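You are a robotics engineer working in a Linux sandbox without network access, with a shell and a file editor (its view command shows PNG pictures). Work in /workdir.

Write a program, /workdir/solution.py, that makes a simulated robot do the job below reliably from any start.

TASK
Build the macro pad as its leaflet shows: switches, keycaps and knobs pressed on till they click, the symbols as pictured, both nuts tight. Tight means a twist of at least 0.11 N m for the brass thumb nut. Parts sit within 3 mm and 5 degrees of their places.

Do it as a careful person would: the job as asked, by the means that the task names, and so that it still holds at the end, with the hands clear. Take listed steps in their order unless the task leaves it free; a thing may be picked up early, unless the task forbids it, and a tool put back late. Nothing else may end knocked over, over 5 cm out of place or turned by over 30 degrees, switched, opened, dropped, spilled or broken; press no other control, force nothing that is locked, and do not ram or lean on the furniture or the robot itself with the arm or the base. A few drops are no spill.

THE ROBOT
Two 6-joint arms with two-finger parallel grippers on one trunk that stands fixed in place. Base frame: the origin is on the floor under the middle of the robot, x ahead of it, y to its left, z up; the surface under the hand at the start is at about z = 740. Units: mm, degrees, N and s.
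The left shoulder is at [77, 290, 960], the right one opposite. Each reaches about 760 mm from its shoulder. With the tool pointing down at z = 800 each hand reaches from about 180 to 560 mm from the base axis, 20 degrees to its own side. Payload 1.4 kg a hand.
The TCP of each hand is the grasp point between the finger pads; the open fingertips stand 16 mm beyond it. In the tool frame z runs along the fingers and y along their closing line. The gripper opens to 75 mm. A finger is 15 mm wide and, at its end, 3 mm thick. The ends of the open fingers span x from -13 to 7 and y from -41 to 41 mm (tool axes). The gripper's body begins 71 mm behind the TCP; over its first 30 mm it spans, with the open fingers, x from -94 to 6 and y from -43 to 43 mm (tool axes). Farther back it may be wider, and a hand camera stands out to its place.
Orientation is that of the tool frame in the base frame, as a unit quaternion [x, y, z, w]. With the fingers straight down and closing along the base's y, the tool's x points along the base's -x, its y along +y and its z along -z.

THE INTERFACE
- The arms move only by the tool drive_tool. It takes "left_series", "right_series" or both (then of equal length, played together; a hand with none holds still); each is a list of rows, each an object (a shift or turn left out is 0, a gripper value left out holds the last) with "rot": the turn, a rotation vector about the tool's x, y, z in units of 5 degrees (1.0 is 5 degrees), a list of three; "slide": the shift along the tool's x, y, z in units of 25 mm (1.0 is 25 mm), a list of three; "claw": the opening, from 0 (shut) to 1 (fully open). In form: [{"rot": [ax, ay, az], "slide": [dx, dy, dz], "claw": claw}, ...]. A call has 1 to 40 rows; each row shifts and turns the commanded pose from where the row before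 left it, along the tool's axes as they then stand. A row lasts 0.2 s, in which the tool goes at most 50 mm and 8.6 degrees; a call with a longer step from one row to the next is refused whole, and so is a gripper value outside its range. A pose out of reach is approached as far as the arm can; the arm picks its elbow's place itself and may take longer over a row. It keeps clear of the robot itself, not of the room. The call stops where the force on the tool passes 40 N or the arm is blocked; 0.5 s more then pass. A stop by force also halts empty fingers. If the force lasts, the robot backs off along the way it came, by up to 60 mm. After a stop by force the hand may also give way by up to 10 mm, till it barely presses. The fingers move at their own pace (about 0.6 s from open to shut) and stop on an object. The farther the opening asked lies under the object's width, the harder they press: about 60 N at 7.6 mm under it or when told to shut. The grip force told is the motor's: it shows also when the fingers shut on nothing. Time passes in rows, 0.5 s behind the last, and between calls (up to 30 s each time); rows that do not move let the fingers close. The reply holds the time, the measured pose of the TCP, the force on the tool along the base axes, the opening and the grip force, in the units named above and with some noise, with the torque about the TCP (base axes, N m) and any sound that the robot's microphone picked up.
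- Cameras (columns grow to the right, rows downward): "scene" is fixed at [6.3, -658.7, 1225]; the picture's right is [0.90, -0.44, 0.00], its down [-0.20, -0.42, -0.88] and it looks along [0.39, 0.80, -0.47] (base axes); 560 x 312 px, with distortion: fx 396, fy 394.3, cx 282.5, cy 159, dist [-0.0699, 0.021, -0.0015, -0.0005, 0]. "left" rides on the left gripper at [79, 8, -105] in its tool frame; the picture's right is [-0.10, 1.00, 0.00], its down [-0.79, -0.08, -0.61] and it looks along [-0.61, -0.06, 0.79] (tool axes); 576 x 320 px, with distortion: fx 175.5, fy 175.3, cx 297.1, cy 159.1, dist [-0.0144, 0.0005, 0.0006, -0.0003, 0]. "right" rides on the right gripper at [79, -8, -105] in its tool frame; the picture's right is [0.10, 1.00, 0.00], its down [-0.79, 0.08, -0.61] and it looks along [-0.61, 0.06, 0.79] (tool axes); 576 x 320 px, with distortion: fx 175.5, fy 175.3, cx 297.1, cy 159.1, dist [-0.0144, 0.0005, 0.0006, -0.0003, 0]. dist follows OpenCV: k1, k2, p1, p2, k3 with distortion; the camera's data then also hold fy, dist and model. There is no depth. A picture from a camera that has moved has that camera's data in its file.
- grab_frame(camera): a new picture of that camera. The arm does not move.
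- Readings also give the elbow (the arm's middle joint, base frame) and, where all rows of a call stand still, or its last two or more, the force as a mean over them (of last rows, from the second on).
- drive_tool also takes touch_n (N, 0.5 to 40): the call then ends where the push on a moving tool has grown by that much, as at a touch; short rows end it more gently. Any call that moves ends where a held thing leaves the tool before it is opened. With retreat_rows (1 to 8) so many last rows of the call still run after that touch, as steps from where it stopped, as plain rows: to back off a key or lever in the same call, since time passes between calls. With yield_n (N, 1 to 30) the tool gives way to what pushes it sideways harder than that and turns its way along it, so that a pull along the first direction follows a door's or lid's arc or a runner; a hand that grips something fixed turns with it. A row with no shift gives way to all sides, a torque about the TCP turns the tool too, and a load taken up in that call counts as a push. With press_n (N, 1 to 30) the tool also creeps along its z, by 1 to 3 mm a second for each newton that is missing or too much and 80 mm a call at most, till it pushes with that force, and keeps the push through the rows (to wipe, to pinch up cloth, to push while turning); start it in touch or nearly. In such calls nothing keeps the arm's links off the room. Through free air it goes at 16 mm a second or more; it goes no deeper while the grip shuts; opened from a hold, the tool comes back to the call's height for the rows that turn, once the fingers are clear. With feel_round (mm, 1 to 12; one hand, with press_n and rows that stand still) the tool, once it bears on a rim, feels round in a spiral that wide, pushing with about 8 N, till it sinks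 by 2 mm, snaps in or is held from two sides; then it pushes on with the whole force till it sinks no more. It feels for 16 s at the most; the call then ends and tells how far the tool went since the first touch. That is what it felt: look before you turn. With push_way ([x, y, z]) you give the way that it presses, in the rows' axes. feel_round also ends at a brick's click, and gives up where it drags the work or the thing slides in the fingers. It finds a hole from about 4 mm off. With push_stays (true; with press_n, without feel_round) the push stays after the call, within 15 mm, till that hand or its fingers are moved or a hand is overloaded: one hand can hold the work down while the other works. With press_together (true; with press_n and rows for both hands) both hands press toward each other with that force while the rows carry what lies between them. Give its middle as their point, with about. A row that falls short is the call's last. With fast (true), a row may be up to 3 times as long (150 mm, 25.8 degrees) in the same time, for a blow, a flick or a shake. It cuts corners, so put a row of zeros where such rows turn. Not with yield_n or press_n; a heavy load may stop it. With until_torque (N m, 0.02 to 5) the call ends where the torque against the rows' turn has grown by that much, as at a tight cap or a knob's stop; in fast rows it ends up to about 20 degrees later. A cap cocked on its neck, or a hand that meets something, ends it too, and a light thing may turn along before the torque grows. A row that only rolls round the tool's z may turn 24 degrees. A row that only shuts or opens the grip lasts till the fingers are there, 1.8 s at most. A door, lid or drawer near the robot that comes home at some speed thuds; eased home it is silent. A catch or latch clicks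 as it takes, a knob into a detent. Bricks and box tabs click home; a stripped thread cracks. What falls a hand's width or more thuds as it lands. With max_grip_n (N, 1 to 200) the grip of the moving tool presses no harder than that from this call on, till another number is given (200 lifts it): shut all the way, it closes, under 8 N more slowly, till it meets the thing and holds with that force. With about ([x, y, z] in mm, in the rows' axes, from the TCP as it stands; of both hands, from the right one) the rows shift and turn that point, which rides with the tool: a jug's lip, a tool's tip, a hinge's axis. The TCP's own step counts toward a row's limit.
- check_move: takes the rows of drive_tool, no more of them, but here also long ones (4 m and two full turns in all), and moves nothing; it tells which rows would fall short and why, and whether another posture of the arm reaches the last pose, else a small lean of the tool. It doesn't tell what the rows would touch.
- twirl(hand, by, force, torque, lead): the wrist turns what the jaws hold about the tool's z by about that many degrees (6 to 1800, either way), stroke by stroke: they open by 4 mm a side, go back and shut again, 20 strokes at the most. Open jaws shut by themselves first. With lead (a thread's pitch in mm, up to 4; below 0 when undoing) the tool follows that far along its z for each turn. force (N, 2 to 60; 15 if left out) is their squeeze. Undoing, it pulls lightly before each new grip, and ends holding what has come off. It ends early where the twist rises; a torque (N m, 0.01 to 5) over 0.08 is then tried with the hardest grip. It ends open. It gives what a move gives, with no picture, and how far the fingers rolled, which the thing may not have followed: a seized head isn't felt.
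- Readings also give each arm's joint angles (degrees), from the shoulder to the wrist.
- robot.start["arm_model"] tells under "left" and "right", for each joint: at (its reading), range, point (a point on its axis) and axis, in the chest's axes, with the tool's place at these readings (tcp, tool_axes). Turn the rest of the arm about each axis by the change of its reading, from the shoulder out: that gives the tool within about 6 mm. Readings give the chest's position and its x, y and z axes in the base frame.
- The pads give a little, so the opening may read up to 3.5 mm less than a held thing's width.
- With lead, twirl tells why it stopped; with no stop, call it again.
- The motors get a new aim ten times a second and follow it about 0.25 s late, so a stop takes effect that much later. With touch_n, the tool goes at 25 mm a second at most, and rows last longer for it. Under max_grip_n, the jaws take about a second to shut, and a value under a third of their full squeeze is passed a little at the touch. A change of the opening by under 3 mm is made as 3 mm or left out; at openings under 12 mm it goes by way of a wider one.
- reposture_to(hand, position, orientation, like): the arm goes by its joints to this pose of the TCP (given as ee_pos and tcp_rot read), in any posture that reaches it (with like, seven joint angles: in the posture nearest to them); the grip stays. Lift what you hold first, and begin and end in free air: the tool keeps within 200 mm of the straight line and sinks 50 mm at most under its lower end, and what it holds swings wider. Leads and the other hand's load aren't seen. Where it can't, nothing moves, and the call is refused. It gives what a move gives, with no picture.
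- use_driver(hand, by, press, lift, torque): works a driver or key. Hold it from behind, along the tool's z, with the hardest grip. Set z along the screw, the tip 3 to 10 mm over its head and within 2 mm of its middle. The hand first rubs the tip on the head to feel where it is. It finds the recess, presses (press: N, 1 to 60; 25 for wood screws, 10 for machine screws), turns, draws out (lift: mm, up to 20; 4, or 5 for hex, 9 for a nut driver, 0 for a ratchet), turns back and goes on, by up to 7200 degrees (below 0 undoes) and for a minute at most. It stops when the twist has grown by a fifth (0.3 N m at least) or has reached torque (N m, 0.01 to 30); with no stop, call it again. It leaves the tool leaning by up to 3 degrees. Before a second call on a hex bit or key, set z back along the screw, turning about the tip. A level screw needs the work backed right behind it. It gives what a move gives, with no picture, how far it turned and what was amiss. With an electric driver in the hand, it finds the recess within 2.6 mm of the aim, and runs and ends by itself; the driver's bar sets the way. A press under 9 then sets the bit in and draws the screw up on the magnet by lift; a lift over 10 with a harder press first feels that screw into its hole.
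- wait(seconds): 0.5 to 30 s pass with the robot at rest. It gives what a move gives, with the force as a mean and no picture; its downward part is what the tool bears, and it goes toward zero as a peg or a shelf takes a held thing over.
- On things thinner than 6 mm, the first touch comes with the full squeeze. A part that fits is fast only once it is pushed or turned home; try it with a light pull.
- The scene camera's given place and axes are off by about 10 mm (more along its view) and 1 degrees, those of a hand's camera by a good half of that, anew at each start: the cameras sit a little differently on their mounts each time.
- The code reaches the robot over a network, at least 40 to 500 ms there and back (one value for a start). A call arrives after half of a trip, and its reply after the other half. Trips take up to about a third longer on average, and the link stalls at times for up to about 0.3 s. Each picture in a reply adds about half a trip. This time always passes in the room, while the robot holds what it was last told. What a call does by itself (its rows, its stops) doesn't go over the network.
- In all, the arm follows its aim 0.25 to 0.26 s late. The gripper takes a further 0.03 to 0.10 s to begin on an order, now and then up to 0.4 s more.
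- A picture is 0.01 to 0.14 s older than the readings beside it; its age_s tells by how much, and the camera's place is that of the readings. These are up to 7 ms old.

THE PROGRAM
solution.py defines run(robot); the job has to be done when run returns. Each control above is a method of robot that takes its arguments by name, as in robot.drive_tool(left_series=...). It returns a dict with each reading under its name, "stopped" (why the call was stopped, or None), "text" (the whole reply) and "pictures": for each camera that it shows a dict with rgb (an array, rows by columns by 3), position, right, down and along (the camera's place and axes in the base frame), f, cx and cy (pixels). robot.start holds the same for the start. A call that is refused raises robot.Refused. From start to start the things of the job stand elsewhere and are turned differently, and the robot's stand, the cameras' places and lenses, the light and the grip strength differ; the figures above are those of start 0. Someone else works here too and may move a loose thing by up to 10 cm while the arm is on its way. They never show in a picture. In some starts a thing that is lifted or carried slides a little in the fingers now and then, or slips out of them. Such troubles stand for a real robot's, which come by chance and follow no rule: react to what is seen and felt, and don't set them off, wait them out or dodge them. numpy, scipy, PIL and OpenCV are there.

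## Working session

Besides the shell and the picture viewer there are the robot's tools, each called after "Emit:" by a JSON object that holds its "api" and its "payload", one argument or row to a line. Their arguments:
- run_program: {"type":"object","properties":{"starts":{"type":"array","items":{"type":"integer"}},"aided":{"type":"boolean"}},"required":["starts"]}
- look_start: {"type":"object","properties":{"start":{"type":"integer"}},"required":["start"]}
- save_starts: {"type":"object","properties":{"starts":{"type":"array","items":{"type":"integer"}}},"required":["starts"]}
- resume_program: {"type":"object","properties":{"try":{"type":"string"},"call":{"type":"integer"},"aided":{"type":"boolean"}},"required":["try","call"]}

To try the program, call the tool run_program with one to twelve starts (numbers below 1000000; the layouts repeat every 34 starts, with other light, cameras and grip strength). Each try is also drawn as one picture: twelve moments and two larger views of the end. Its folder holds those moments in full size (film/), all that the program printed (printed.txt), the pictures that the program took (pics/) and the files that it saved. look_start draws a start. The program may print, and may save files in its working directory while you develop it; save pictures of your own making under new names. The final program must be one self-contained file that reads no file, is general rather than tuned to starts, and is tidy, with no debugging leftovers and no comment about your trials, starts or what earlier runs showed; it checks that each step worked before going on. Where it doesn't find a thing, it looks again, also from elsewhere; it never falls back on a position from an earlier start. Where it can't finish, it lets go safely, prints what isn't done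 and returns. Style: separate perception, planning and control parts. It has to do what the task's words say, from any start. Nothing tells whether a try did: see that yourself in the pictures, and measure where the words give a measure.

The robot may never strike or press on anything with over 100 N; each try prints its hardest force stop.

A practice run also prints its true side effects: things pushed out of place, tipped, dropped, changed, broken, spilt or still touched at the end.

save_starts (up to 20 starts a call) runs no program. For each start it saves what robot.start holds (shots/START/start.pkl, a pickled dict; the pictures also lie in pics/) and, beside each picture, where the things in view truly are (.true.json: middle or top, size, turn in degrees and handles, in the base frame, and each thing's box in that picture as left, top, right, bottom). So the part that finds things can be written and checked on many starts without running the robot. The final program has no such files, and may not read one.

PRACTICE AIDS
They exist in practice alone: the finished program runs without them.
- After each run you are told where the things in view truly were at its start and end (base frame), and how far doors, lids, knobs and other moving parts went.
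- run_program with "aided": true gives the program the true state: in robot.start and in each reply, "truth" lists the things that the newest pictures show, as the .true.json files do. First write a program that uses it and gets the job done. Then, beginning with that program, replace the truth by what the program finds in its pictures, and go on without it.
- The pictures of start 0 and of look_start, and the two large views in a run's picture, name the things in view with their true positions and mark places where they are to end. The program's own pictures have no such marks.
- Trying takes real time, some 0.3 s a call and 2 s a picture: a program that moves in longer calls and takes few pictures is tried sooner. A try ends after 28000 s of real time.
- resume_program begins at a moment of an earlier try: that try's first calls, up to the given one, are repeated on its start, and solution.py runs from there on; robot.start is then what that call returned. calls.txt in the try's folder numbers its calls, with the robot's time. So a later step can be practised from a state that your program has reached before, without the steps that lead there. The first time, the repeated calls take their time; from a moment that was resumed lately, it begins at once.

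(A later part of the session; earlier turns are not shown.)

View /workdir/runs/049_start300/film.png

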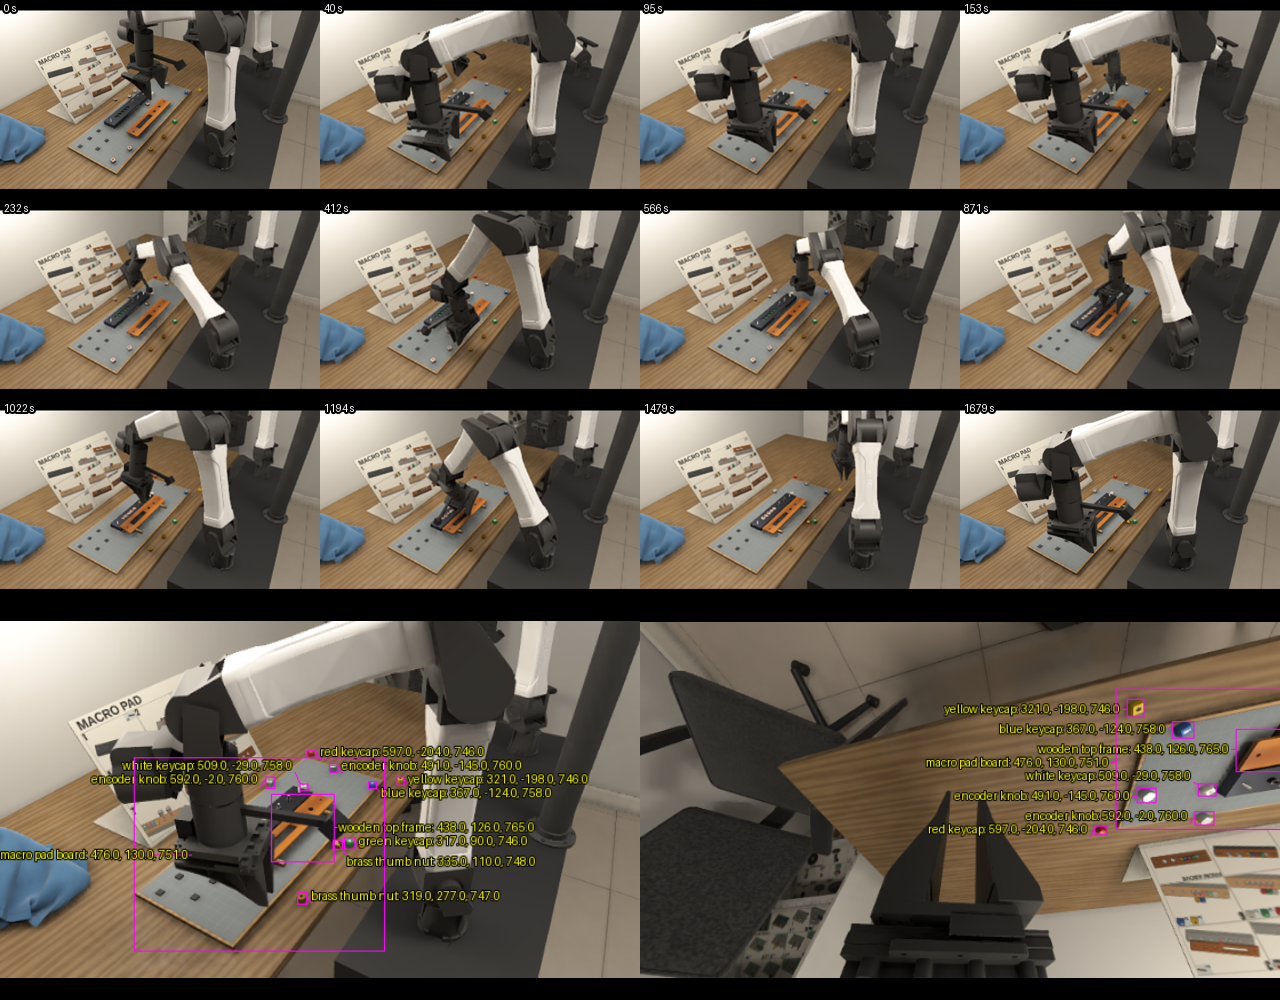

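```bash
cd /workdir; ls; wc -l src/*; cat src/m_job.py
```

```text
__pycache__
dev
mont.py
pics
runs
shots
solution.py
src
start0
tr.py
up.py
v
   193 src/a_geometry.py
   172 src/b_models.py
   351 src/c_tracking.py
   294 src/d_parts.py
   104 src/e_estimation.py
   154 src/f_survey.py
   399 src/g_planning.py
   277 src/h_arm.py
   130 src/i_cell.py
   207 src/j_scout.py
   308 src/k_skills.py
   194 src/l_large.py
   259 src/m_job.py
  3042 total


# =============================================================================
# The job
# =============================================================================
class Job:
    """Goes through the leaflet's steps. A step is a method that tells whether it is done or has only come nearer."""
    EASY_X, FARTHEST_X, MOST_DRAG = 445.0, 655.0, 38.0
    FAILED_FITS = (np.linalg.LinAlgError, cv2.error, ValueError, IndexError)

    def __init__(self, robot):
        self.robot, self.cell = robot, Cell(robot)
        self.random, self.failures = np.random.default_rng(0), 0
        self.scout = Scout(self.cell, self.whim)
        self.regrasps = 0

    def whim(self, shape=None):
        return self.random.uniform(0, min(2.0 * self.failures, 6), shape)

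    def steps(self):
        case = self.cell.case
        steps = [("finding the board", self.get_bearings), ("finding the parts", self.take_stock),
                 ("drawing the case nearer", self.draw_case_nearer)]
        steps += [(f"switch {i + 1}", partial(self.fill, Seat(case, SWITCH, y))) for i, y in enumerate(SOCKETS_Y)]
        steps += [("the frame", self.put_frame_on)]
        steps += [(f"nut {i + 1}", partial(self.fill, Seat(case, NUT, y))) for i, y in enumerate(STUDS_Y)]
        steps += [(f"the {KEYCAPS[i].name}", partial(self.fill, Seat(case, KEYCAPS[i], SOCKETS_Y[i])))
                  for i in (2, 1, 0, 4, 3)]
        return steps + [(f"knob {i + 1}", partial(self.fill, Seat(case, KNOB, y))) for i, y in enumerate(SHAFTS_Y)]

    def get_bearings(self):
        pictures = self.robot.start["pictures"]
        if self.failures:
            pictures = {name: self.robot.grab_frame(camera=name)["pictures"][name] for name in pictures}
        self.scout.get_bearings(pictures)
        return True

    def take_stock(self):
        self.scout.search()
        log("stock", self.cell.parts)
        return True

    def refresh(self, kind=None):
        """Looks again at whatever is in doubt, and for a loose part of this kind if none is known."""
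        cell, scout = self.cell, self.scout
        for body in [cell.case] + [cell.frame] * (not cell.framed):
            if body.lost:
                scout.find_again(body)
        for part in cell.loose():
            if part.lost:
                cell.forget(part)
                scout.search(part.pose[:3, 3])
        if kind and not cell.loose(kind):
            cell.parts = [part for part in cell.parts if part.seat]
            scout.search()
            if not cell.loose(kind):
                self.failures += 3
                raise Trouble(f"no {kind.name} is to be found")

    def planner(self, part, seat=None):
        middles = {"nut": STUDS_Y[int(part.pose[1, 3] < 0)], "knob": SHAFTS_Y[0]}
        seat = seat or Seat(self.cell.case, part.kind, middles.get(part.kind.family, WINDOW_Y))
        return Planner(self.cell.arms, self.cell.solids(part), part, seat, self.whim)

    def move(self, part, grip, tool):
        log("plan move", part, grip, tool)
        handling = Handling(self.cell, grip.arm)
        handling.take(part, grip)
        handling.put_down(part, tool, grip.opening)
        part.lost |= not grip.square

    def move_one_of(self, parts):
        """Takes the handiest of these parts to a free spot."""
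        ways = [(*self.planner(part).staged(), part) for part in parts]
        cost, grip, tool, part = min(ways, key=lambda way: way[0], default=(np.inf, None, None, None))
        if not np.isfinite(cost):
            raise Trouble("a part cannot be gripped where it lies")
        self.move(part, grip, tool)

    def draw_case_nearer(self):
        """A case at the limit of the arms' reach is drawn toward them, by its studs in turn. Parts that lie in
        its way, or far beyond it, are fetched first."""
        cell = self.cell
        far = apply(inverse(cell.arms[0].model.base), (CASE_X, 0, 0))[0] - self.EASY_X
        if far < 12:
            return True
        self.refresh()
        x = CASE_X - min(far, self.MOST_DRAG)
        studs = apply(cell.case.pose, [(0, y, 0) for y in STUDS_Y])
        i = studs[:, 0].argmax()
        if studs[i, 0] < x + 8:
            return True
        in_the_way = [part for part in cell.loose() if inside(part.pose[:3, 3], PLATE + (0, 16), (x - 16, 0))]
        beyond = [part for part in cell.loose() if self.failures < 3 and abs(part.pose[1, 3]) < PLATE[1]
                  and part.pose[0, 3] - CASE_X + far > self.FARTHEST_X - self.EASY_X]
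        if in_the_way or beyond:
            self.move_one_of(in_the_way + beyond)
            return False
        target = np.r_[x, studs[i, 1:]]
        places = [pose(p=place + (STUD_HEIGHT - 4) * UP) for place in (studs[i], target)]
        solids = [part.solid() for part in cell.parts] + [cell.leaflet.solid]
        cost, arm, yaw, lean = best_grasp(cell.arms, solids, places, YAWS, Dragging.OPENING, Dragging.PAD, self.whim)
        log("plan drag", i, target, cost, arm.hand, yaw, lean)
        if np.isfinite(cost):
            Dragging(cell, arm).drag(STUDS_Y[i], target, yaw, lean)
        return not np.isfinite(cost)

    def fill(self, seat):
        """Brings a part into the seat, or makes fast the one that is in it."""
        cell = self.cell
        self.refresh()
        found = [part for part in cell.loose(seat.kind) if seat.bears(part) and (seat.kind is NUT or self.failures < 3)]
        for part in found[:1]:
            part.seat = seat
            cell.update_case()
        parts = [part for part in cell.parts if part.seat is seat]
        if parts:
            self.make_fast(parts[0])
        else:
            self.bring(seat)
        return any(part.fast for part in cell.parts if part.seat is seat)

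    def bring(self, seat):
        """Fits a part into the seat, or moves one to where it is easier to take."""
        cell = self.cell
        self.refresh(seat.kind)
        planners = [self.planner(part, seat) for part in cell.loose(seat.kind)]
        (cost, grip, yaw), part = min(((plan.direct(), plan.part) for plan in planners), key=lambda way: way[0][0])
        if cost > REGRASP_COST:
            staged, other = min(((plan.staged(), plan.part) for plan in planners), key=lambda way: way[0][0])
            if staged[0] + 4 * self.regrasps < cost:
                self.regrasps += other.upright
                self.move(other, *staged[1:])
                return
        if not np.isfinite(cost):
            self.move_one_of([part for part in cell.loose() if any(
                0 < np.linalg.norm(part.pose[:3, 3] - plan.part.pose[:3, 3]) < 45 for plan in planners)])
            return
        log("plan fit", part, grip, cost, yaw)
        Handling(cell, grip.arm).take(part, grip)
        Fitting(cell, grip.arm, seat, yaw, grip.lean).fit()

    def make_fast(self, part):
        seat, height = part.seat, self.scout.height_in(part.seat)
        log("seen", height)
        if height is None:
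            part.seat, part.lost = None, True
            self.cell.update_case()
            raise Missing(f"the {part.kind.name} is not in its seat")
        if part.kind is NUT:
            self.tighten(seat, height)
            part.fast = True
        elif part.presses and height < seat.home + 0.7:
            part.fast = True
        elif part.presses > 2:
            part.seat, part.lost = None, True
            self.cell.update_case()
            raise Trouble(f"the {part.kind.name} does not go home")
        else:
            part.presses += 1
            part.fast = self.press_home(seat, height)

    def press_home(self, seat, height):
        cell = self.cell
        top = pose(p=seat.at(height + seat.kind.height / 2)[:3, 3])
        solids = [cell.leaflet.solid] + [part.solid() for part in cell.parts if part.seat is not seat]
        cost, arm, yaw, lean = best_grasp(cell.arms, solids, [top], YAWS, 0, fingertip(0), self.whim)
        log("plan press", cost, arm.hand, yaw, lean)
        if not np.isfinite(cost):
            raise Trouble(f"no hand can press the {seat.kind.name}")
        return Pressing(cell, arm).press(seat, height, yaw, lean)

    def tighten(self, seat, height):
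        cell = self.cell
        arm, lean, yaws = best_stroke(cell.arms, [cell.leaflet.solid], seat.at(seat.home)[:3, 3])
        if arm is None:
            raise Trouble("no hand can turn the nut")
        log("plan stroke", arm.hand, lean, yaws[0], yaws[-1])
        Tightening(cell, arm, seat, height, lean, yaws).tighten()

    def put_frame_on(self):
        cell, ways = self.cell, []
        self.refresh()
        solids = [part.solid() for part in cell.parts] + [cell.leaflet.solid]
        for along in (0, -15, 15, -30, 30):
            places = [T @ pose(p=(0, along, FRAME_HEIGHT / 2)) for T in (cell.frame.pose, raised(cell.case.pose, 8))]
            cost, *way = best_grasp(cell.arms, solids, places, (-90, 90), Framing.OPENING, Framing.PAD, self.whim)
            ways.append((cost + (along / 14) ** 2, *way, along))
        cost, *way = min(ways, key=lambda way: way[0])
        log("plan frame", cost, way[0].hand, way[1:])
        if not np.isfinite(cost):
            self.move_one_of([part for part in cell.loose()
                              if inside(apply(inverse(cell.frame.pose), part.pose[:3, 3]), (PLATE[0] + 25, 70))])
            return False
        Framing(cell, *way).put_on()
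        return True

    def free_hands(self):
        """After a mishap: sets down what a hand holds, and lifts the hands off the work."""
        cell = self.cell
        for arm in cell.arms:
            if arm.parked:
                continue
            if arm.held is None and arm.grip > 5:
                arm.fingers(arm.opening + 6, 2)
            arm.rise(HOVER)
            if arm.held is cell.frame:
                arm.travel(raised(cell.frame.pose, HOVER) @ inverse(arm.hold))
                arm.slide(raised(cell.frame.pose, 1) @ inverse(arm.hold), 3)
                cell.frame.covariance = planar(3, 1.5)
                Handling(cell, arm).let_go(WIDEST)
            elif arm.held:
                tool = free_spot(arm, cell.solids(arm.held))
                part, part.pose = arm.held, tool @ arm.hold
                Handling(cell, arm).put_down(part, tool, arm.opening + 4)
                part.lost = True

    def persist(self, step):
        """Repeats a step till it is done, with a limit on the failures. Tells whether it was done."""
        self.failures = self.regrasps = 0
        for arm in self.cell.arms:
            arm.mishaps = []
        mishap = False
        for _ in range(48):
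            try:
                if mishap:
                    self.free_hands()
                    mishap = False
                if step():
                    return True
            except (Trouble, self.robot.Refused, *self.FAILED_FITS) as trouble:
                print(f"trying again: {trouble}")
                log("TROUBLE", trouble)
                for arm in self.cell.arms:
                    if not isinstance(trouble, Missing):
                        arm.mishaps.append(arm.tool)
                self.failures, mishap = self.failures + 1, True
                if self.failures > 15:
                    break
        return False

    def run(self):
        steps = self.steps()
        while steps and self.persist(steps[0][1]):
            log("DONE", steps[0][0])
            steps.pop(0)
        self.persist(self.withdraw)
        print("not done: " + ", ".join(name for name, _ in steps) if steps else "the macro pad is built")

    def withdraw(self):
        self.free_hands()
        for arm in self.cell.arms:
            arm.park()
        return True


def run(robot):
    cv2.setNumThreads(1)
    Job(robot).run()
```

```bash
cd /workdir; cat src/l_large.py src/j_scout.py
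```

```text
# =============================================================================
# Control: the case, the frame and the nuts
# =============================================================================
class Dragging(CaseWork):
    """Draws one end of the case over the mat by its stud."""
    GRIP_N, MOST_PULL, OPENING, PAD = 30.0, 14.0, 24.0, (1.5, 0.0, 11.0)

    def pull(self, way):
        """Draws the hand this way, harder and harder till what it holds follows. Returns how far it went."""
        arm, start, force, gone = self.arm, self.arm.tool, 2.0, np.zeros(3)
        while (left := way - gone) @ unit(way) > 3 and force < self.MOST_PULL:
            q = arm.model.joints(shifted(start, gone + unit(left) * min(np.linalg.norm(left), 6)))
            load = arm.load(force * (unit(left) + 0.3 * UP), apply(arm.tool, self.PAD))
            arm.play([q + arm.SAG + load] * 2)
            gone = (apply(arm.tool, self.PAD) - apply(start, self.PAD)) * (1, 1, 0)
            force += 1.2 * (np.linalg.norm(way - gone) > np.linalg.norm(left) - 2.5)
            log("pull", force, gone, arm.force, arm.error(start))
        arm.fingers(0, 2)
        return (apply(arm.tool, self.PAD) - apply(start, self.PAD)) * (1, 1, 0)

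    def drag(self, y, target, yaw, lean):
        arm, case = self.arm, self.cell.case

        def goal(height):
            return tool_poses(tool_down(yaw, lean), apply(case.pose, (0, y, STUD_HEIGHT - 4 + height)), self.PAD)

        arm.travel(arm.within_reach(goal(HOVER)), self.OPENING)
        self.align(lambda: goal(15), 2.0, 3.0, rounds=1)
        arm.slide(goal(1), 4)
        self.align(lambda: goal(0), 1.5, 1.2, rounds=2)
        arm.fingers(0, 2, max_grip_n=self.GRIP_N)
        stud, pivot = apply(case.pose, [(0, y, 0), (0, -y, 0)])
        stud += self.pull((target - stud) * (1, 1, 0))
        along = unit(stud - pivot) * np.sign(y)
        case.pose = pose(np.c_[np.cross(along, UP), along, UP], stud - y * along)
        self.cell.doubt_case(5)
        self.let_go(self.OPENING, 2 * HOVER)
        case.lost = True
        self.cell.look(arm)


class Framing(Pecking):
    """Takes the wooden frame by its long sides and lowers it over the studs."""
    GRIP_N, OPENING, PAD = 30.0, 66.0, np.array([1.5, 0.0, 9.0])

    def __init__(self, cell, arm, yaw, lean, along):
        super().__init__(cell, arm)
        self.level = tool_poses(tool_down(yaw, lean), np.array([0, along, FRAME_HEIGHT / 2]), self.PAD)
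        self.grasp = np.array([0, along, 0])

    def see(self, picture, doubt=1.0):
        """Refines the held frame's pose in the hand."""
        arm, in_world = self.arm, picture.pose
        H = carry(arm.hold[:3, 3] - self.PAD) @ np.kron(np.eye(2), arm.hold[:3, :3])
        covariance = H @ spread((0.5, doubt, doubt), (2 * doubt, 0.7, 0.5)) @ H.T
        frame = Body(frame_edges(), arm.hold, covariance, frame_boxes())
        picture.pose = arm.model.mount
        share = EdgeFit(picture, spread(0.01, 0.001), [frame]).run(8 * doubt).share_found()
        picture.pose = in_world
        log("   frame", share, frame.seen, difference(np.eye(4), self.level @ frame.pose))
        if share > 0.45:
            arm.hold = frame.pose
        elif doubt < 4:
            self.see(picture, 2 * doubt)
        else:
            raise Trouble("the frame is not to be seen in the fingers")

    def take(self):
        arm, frame = self.arm, self.cell.frame

        def goal(height):
            return raised(frame.pose @ self.level, height)

        def check(_):
            if frame.lost:
                raise Missing("the frame is not where it was")

        arm.travel(arm.within_reach(goal(30)), self.OPENING)
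        self.align(lambda: goal(25), 2.0, 4.0, rounds=1, see=check)
        arm.slide(goal(1), 5)
        self.align(lambda: goal(0), 1.2, 1.0, rounds=2, see=check)
        arm.fingers(0, 2, max_grip_n=self.GRIP_N)
        if abs(arm.opening - 2 * PLATE[0] + 1) > 3:
            arm.fingers(self.OPENING, 2)
            raise Trouble("the frame does not lie well in the fingers")
        arm.held, arm.hold = frame, inverse(self.level)
        arm.rise(30)
        self.see(self.look(), 2.0)

    def goal(self, height, aside=(0, 0)):
        """The tool's pose with the frame level and this high over the studs' tops."""
        case, hold = self.cell.case.pose, self.arm.hold
        R = case[:3, :3] @ hold[:3, :3].T
        return pose(R, apply(case, self.grasp + (*aside, STUD_HEIGHT + height)) - R @ apply(hold, self.grasp))

    def ends(self):
        """Where the two holes are from the studs' tops."""
        studs = np.array([(0, y, 0) for y in STUDS_Y])
        return apply(inverse(self.cell.case.pose) @ self.arm.tool @ self.arm.hold, studs) - studs - STUD_HEIGHT * UP

    def lower(self):
        arm = self.arm
        arm.travel(arm.within_reach(self.goal(14)))
        self.see(self.look())
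        self.align(lambda: self.goal(8), 1.2, 2.0, self.PAD, 2, self.see)
        for aside in self.SEARCH:
            picture, _ = self.peck(lambda: self.goal(0, aside), self.PAD, 5.5)
            self.see(picture)
            log("peck", np.array(aside), self.ends().ravel(), arm.force[2], picture)
            if self.ends()[:, 2].max() < -2:
                arm.play([arm.aim + arm.load(-share * UP, arm.tool[:3, 3]) for share in (1, 2, 3, 3)])
                self.see(self.look())
                log("deeper", self.ends().ravel(), arm.force[2])
                if self.ends()[:, 2].max() < -3.5:
                    return
        raise Trouble("the frame does not go over the studs")

    def put_on(self):
        """Puts the frame on the case and sees that it lies flat on it."""
        cell, frame = self.cell, self.cell.frame
        self.take()
        self.lower()
        self.let_go(WIDEST, 35)
        cell.framed = True
        cell.doubt_case(1)
        cell.update_case()
        picture = self.look()
        seen = Body(frame_edges(False), cell.case.pose, spread((1.5, 1.5, 4), (2, 2, 0.5)), frame_boxes())
        EdgeFit(picture, spread(0.1, 0.03), [cell.board, seen]).run(8)
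        gaps = apply(seen.pose, [(0, y, 0) for y in STUDS_Y])[:, 2] - CASE_HEIGHT
        log("framed", gaps, seen.pose, picture)
        if gaps.max() > 2.5:
            cell.framed, frame.pose = False, seen.pose
            cell.update_case()
            raise Trouble("the frame does not lie flat on the case")


class Tightening(CaseWork):
    """Screws a nut down stroke by stroke, and tightens it."""
    PITCH, OPENING = 0.7, 26.0
    LIGHT_N, FIRM_N, TWIST = 15.0, 38.0, 0.2

    def __init__(self, cell, arm, seat, height, lean, yaws):
        super().__init__(cell, arm)
        self.seat, self.height, self.lean, self.yaws = seat, height, lean, yaws

    def tool(self, yaw):
        return nut_tool(self.seat.at(self.height)[:3, 3], yaw, self.lean)

    def swing(self, yaws, opening=None, **options):
        return self.arm.follow(self.arm.model.joints(np.array([self.tool(yaw) for yaw in yaws])), opening, **options)

    def see(self, picture):
        T = self.seat.at(self.height)
        gain, T = fit_part([Patch(picture, T[:3, 3])], NUT, T, np.c_[0.4 * np.eye(3), np.zeros((3, 3))],
                           np.array([0.5, 0.5, 4.0]))
        log("   nut", gain, T[:3, 3] - self.seat.at(0)[:3, 3], self.height)
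        if gain > 60:
            self.height = np.clip(T[2, 3] - self.seat.at(0)[2, 3], self.seat.home, self.seat.mouth)

    def stroke(self, due):
        """Turns the nut once: firmly if it is seen to be down or is due to be, else lightly. Tells if it was tight."""
        arm = self.arm
        self.cell.doubt_case(1.5)
        self.align(lambda: self.tool(self.yaws[0]), 1.5, 1.2, rounds=1, see=self.see)
        down = self.height < self.seat.home + (2.5 if due else 1.2)
        arm.fingers(0, 1, max_grip_n=self.FIRM_N if down else self.LIGHT_N)
        if abs(arm.opening - NUT.width) > 3:
            raise Trouble("the nut does not lie well in the fingers")
        stopped = self.swing(self.yaws[1:], until_torque=self.TWIST)
        log("stroke", down, stopped and stopped[:50], arm.torque, arm.force)
        arm.fingers(self.OPENING, 2)
        return down and "torque" in (stopped or "")

    def swing_back(self):
        misses = [np.linalg.norm(self.arm.error(self.tool(yaw))[3:]) for yaw in self.yaws]
        self.swing(self.yaws[np.argmin(misses)::-1])

    def tighten(self):
        """Turns till the nut is seen on the frame and its twist has stopped two strokes in a row."""
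        arm, seat = self.arm, self.seat
        arm.travel(arm.within_reach(raised(self.tool(self.yaws[0]), HOVER)), self.OPENING)
        self.align(lambda: raised(self.tool(self.yaws[0]), HOVER), 2.0, 4.0, rounds=1)
        arm.slide(self.tool(self.yaws[0]), 4)
        needed, stops = (self.height - seat.home) / (self.PITCH * np.ptp(self.yaws) / 360), 0
        for count in range(int(1.5 * needed) + 8):
            stops = stops + 1 if self.stroke(stops or count >= needed) else 0
            if stops == 2:
                arm.rise(2 * HOVER)
                return
            self.swing_back()
        raise Trouble("the nut does not get tight")


# =============================================================================
# Control: looking for things
# =============================================================================
class Scout:
    """Moves the cameras about to find the board, the leaflet and the parts."""
    TABLE_HEIGHT = 740.0
    SURVEY = np.array([(x, side * y, 0.0) for side in (1, -1)
                       for x, row in ((0, (70, 200, 330)), (-150, (330, 200, 70)), (140, (70, 200, 330))) for y in row])
    FAR, CLOSE = (250, 280, 220), (153, 168, 188, 212, 240)
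    STEEP = 0.55                          # a flatter line of sight shows mostly a part's unlit sides
    LEAST_MERIT = 70.0

    def __init__(self, cell, whim):
        self.cell, self.whim = cell, whim
        self.pictures, self.visited = [], []

    def get_bearings(self, data):
        """Finds the board in pictures from all cameras, then lets each hand learn where it truly is."""
        cell, pictures = self.cell, {name: Picture(entry) for name, entry in data.items()}
        for arm in cell.arms:
            picture = pictures[arm.hand]
            arm.model.fit_mount(picture, arm.opening)
            cell.mask(arm, picture)
            picture.pose = picture.reported
        board = find_board(pictures.values(), self.TABLE_HEIGHT)
        for arm in cell.arms:
            arm.model.begin(board)
            cell.locate(arm, pictures[arm.hand], least=0.75)
        for arm in cell.arms:
            cell.use(arm)
            located = []
            for i in range(7):
                place = (FRAME_X, arm.side * (70 + 40 * (i % 3)), 160 - 60 * min(sum(located), 1) + 5 * i)
                arm.travel(arm.within_reach(pose(tool_down(-30 * arm.side * (i % 3), 20), place)), WIDEST)
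                picture = cell.snap(arm)
                arm.model.fit_mount(picture, arm.opening)
                cell.mask(arm, picture)
                located.append(any(cell.locate(arm, picture, widen, 0.7) for widen in (0, 4, 9)))
                if sum(located) >= 3 and arm.model.mount_fits >= 3:
                    break
            else:
                raise Trouble(f"the {arm.hand} camera does not find the board or its own fingers")
        cell.leaflet.stand(*find_leaflet(self.views([(BOARD[0] + 40, y, 0) for y in (-150, -20, 150)], (300, 330))))

    def view(self, point, distances, others=()):
        """A new picture of the point, or None where no camera gets there."""
        cell = self.cell
        arm, tool = best_view(cell.arms, cell.solids(), np.array(point, float), distances, others, self.whim)
        if arm is None:
            return None
        cell.use(arm)
        arm.travel(tool, LOOK_OPENING)
        self.pictures.append(cell.look(arm))
        return self.pictures[-1]

    def views(self, points, distances):
        return [picture for picture in (self.view(point, distances) for point in points) if picture]

    def close_views(self, point):
        """Those of the pictures at hand that show the point well, each from another side."""
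        views, screens = [], self.cell.fixtures()
        for picture in sorted(self.pictures, key=lambda picture: np.linalg.norm(picture.eye - point)):
            ray = picture.eye - point
            good = np.linalg.norm(ray) < 180 and unit(ray)[2] > self.STEEP and picture.local(point)[2] > 80
            if (good and picture.shows(picture.project(point + corners([-12] * 3, [12] * 3))[None]).all()
                    and not behind(picture.eye, point[None] - 3 * UP, screens)[0]
                    and all(unit(ray) @ unit(view.eye - point) < 0.93 for view in views)):
                views.append(picture)
        return views[:3]

    def inspect(self, xy, kinds=KINDS, reach=9.0):
        """Looks closely at a spot, and lists the part that lies there if it is a new one."""
        cell = self.cell
        point = np.r_[xy[:2], cell.floor(xy) + 8]
        views = self.close_views(point)
        while len(views) < 3:
            picture = self.view(point, self.CLOSE, views)
            if picture is None:
                break
            views.append(picture)
        if not views:
            return
        for picture in views:
            picture.shade = 1.0 if unit(picture.eye - point)[2] > self.STEEP else 0.5
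        found = recognise(views, kinds, xy, reach, cell.floor)
        if np.linalg.norm((found[0][2][:3, 3] - point)[:2]) > 0.7 * reach:
            found = max(found, recognise(views, kinds, found[0][2][:3, 3], 7.0, cell.floor), key=lambda f: f[0][0])
        guesses = [(merit, kind, raised(T, max(0, resting(kind, T[:3, :3], T[:3, 3], cell.floor)[2, 3] - T[2, 3])))
                   for merit, kind, T in found if merit > self.LEAST_MERIT]
        log("inspect", xy, len(views), guesses and guesses[0][0], guesses and guesses[0][1].name, guesses[0][2] if guesses else pose(p=point), views)
        if guesses:
            merit, _, T = guesses[0]
            rivals = [part for part in cell.parts if np.linalg.norm(T[:3, 3] - part.pose[:3, 3]) < 11]
            if all(merit > 1.2 * part.guesses[0][0] for part in rivals):
                cell.parts = [part for part in cell.parts if part not in rivals]
                self.enter(Part(guesses), views)

    def enter(self, part, views):
        """Lists a new part and makes out which way it faces. Where there are then too many of its kind, the most
        doubtful one is taken for a lacking kind, or for nothing."""
        cell = self.cell
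        cell.parts.append(part)
        for picture in views:
            part.vote(picture)
        while not part.legible and len(views) < 7 and (picture := self.view(part.pose[:3, 3], self.CLOSE, views)):
            views.append(picture)
            part.vote(picture)
        if cell.count(part.kind) > part.kind.count:
            ways = [(other, [guess for guess in other.guesses if guess[1] in self.lacking()])
                    for other in cell.loose(part.kind)]
            other, guesses = min(ways, key=lambda way: way[0].guesses[0][0] - sum(guess[0] for guess in way[1][:1]))
            cell.forget(other)
            log("surplus", other, guesses and guesses[0][1].name)
            if guesses:
                self.enter(Part(guesses), self.close_views(other.pose[:3, 3]))

    def height_in(self, seat):
        """How high a part stands in its seat, or None if no picture from any side shows it there."""
        views = []
        while len(views) < 3 and (picture := self.view(seat.at(seat.home)[:3, 3], self.CLOSE, views)):
            views.append(picture)
            if self.cell.case.lost:
                raise Missing("the case is not where it was")
            if (height := seen_height(views, seat)) is not None:
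                return height
        return None

    def lacking(self):
        """The kinds of which fewer parts are known than the kit has."""
        return [kind for kind in KINDS if self.cell.count(kind) < kind.count]

    def spots(self, least):
        """The places that stand out in the pictures at hand and are neither explained nor inspected."""
        cell, view = self.cell, TopView(ground)
        known = [(T, half + 1.5) for T, half in cell.fixtures()[1:] + [part.solid()[:2] for part in cell.parts]]
        for picture in self.pictures:
            view.add(picture, known + [cell.leaflet.sheet])
        return [(score, point) for score, point in view.spots(least) if distance(point, cell.leaflet.solid) > 0]

    def inspect_spots(self, least):
        """Inspects the spots one after the other, the clear ones first, till no part is lacking."""
        for _ in range(3):
            spots, count = self.spots(least) if self.lacking() else [], len(self.cell.parts)
            log("spots", spots)
            while spots and self.lacking():
                last = self.visited[-1] if self.visited else np.zeros(3)
                _, point = spots.pop(np.argmin([np.linalg.norm(point - last) + 4000 * max(0.9 - score, 0)
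                                                for score, point in spots]))
                taken = self.visited + [part.pose[:3, 3] for part in self.cell.parts]
                if all(np.linalg.norm((point - other)[:2]) > 8 for other in taken):
                    self.visited.append(point)
                    self.inspect(point)
            if len(self.cell.parts) == count:
                break

    def search_slabs(self):
        """Looks for lacking parts on top of the case and the frame."""
        cell = self.cell
        for body in [cell.case] + [cell.frame] * (not cell.framed):
            for y in np.linspace(-120, 120, 9):
                points = apply(body.pose, [(x, y + along, 0) for x in (-16, 0, 16) for along in (-8, 8)])
                picture = self.lacking() and self.view(points.mean(0) + 14 * UP, self.CLOSE)
                for point in points if picture else []:
                    merit, _, T = recognise([picture], self.lacking() or KINDS, point, 10, cell.floor)[0]
                    if merit > 100 and all(np.linalg.norm(T[:3, 3] - part.pose[:3, 3]) > 11 for part in cell.parts):
                        self.inspect(T[:3, 3])

    def sweep(self, points):
        """Looks afresh at the table round these points, if a part is lacking."""
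        if self.lacking():
            self.pictures, self.visited = [], []
            self.views(points, self.FAR)
            self.inspect_spots(0.6)

    def search(self, near=None):
        """Looks for the parts that are lacking: first round a point, then everywhere and ever more closely."""
        points = self.SURVEY
        if near is not None:
            self.pictures = []
            self.inspect(near, self.lacking() or KINDS, 14.0)
            points = points[np.sort(np.linalg.norm(points - near, axis=1).argsort()[:5])]
        self.sweep(points)
        self.sweep(self.SURVEY + (-20, 25, 0))
        self.search_slabs()
        self.inspect_spots(0.4)

    def find_again(self, body):
        """Finds the case or the frame after it has been moved."""
        cell, last = self.cell, body.pose
        pictures = self.views([last[:3, 3] * (1, 1, 0) + (0, y, 0) for y in (-90, 0, 90)], (300, 330))
        wooden = body is cell.frame or cell.framed
        rough = (find_frame if wooden else find_case)(pictures, last)
        tries = [(0, last)]
        for picture in pictures:
            for level in {last[2, 3], 0.0, RAIL_HEIGHT} if body is cell.frame else {last[2, 3]}:
                body.pose = raised(rough, level - rough[2, 3])
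                body.covariance = spread((9, 9, 0.01), (0.002, 0.002, 5))
                tries.append((EdgeFit(picture, spread(0.3, 0.1), [body]).run(20).share_found(), body.pose))
        share, body.pose = max(tries, key=lambda entry: entry[0])
        body.covariance, body.lost = planar(2, 1), share < 0.4
        if np.linalg.norm(difference(last, body.pose) * (1, 1, 1, 130, 130, 130)) < 1.5:
            body.least *= 0.7
        cell.follow_case()
        if body.lost:
            raise Trouble("the case or the frame is not to be found")
```

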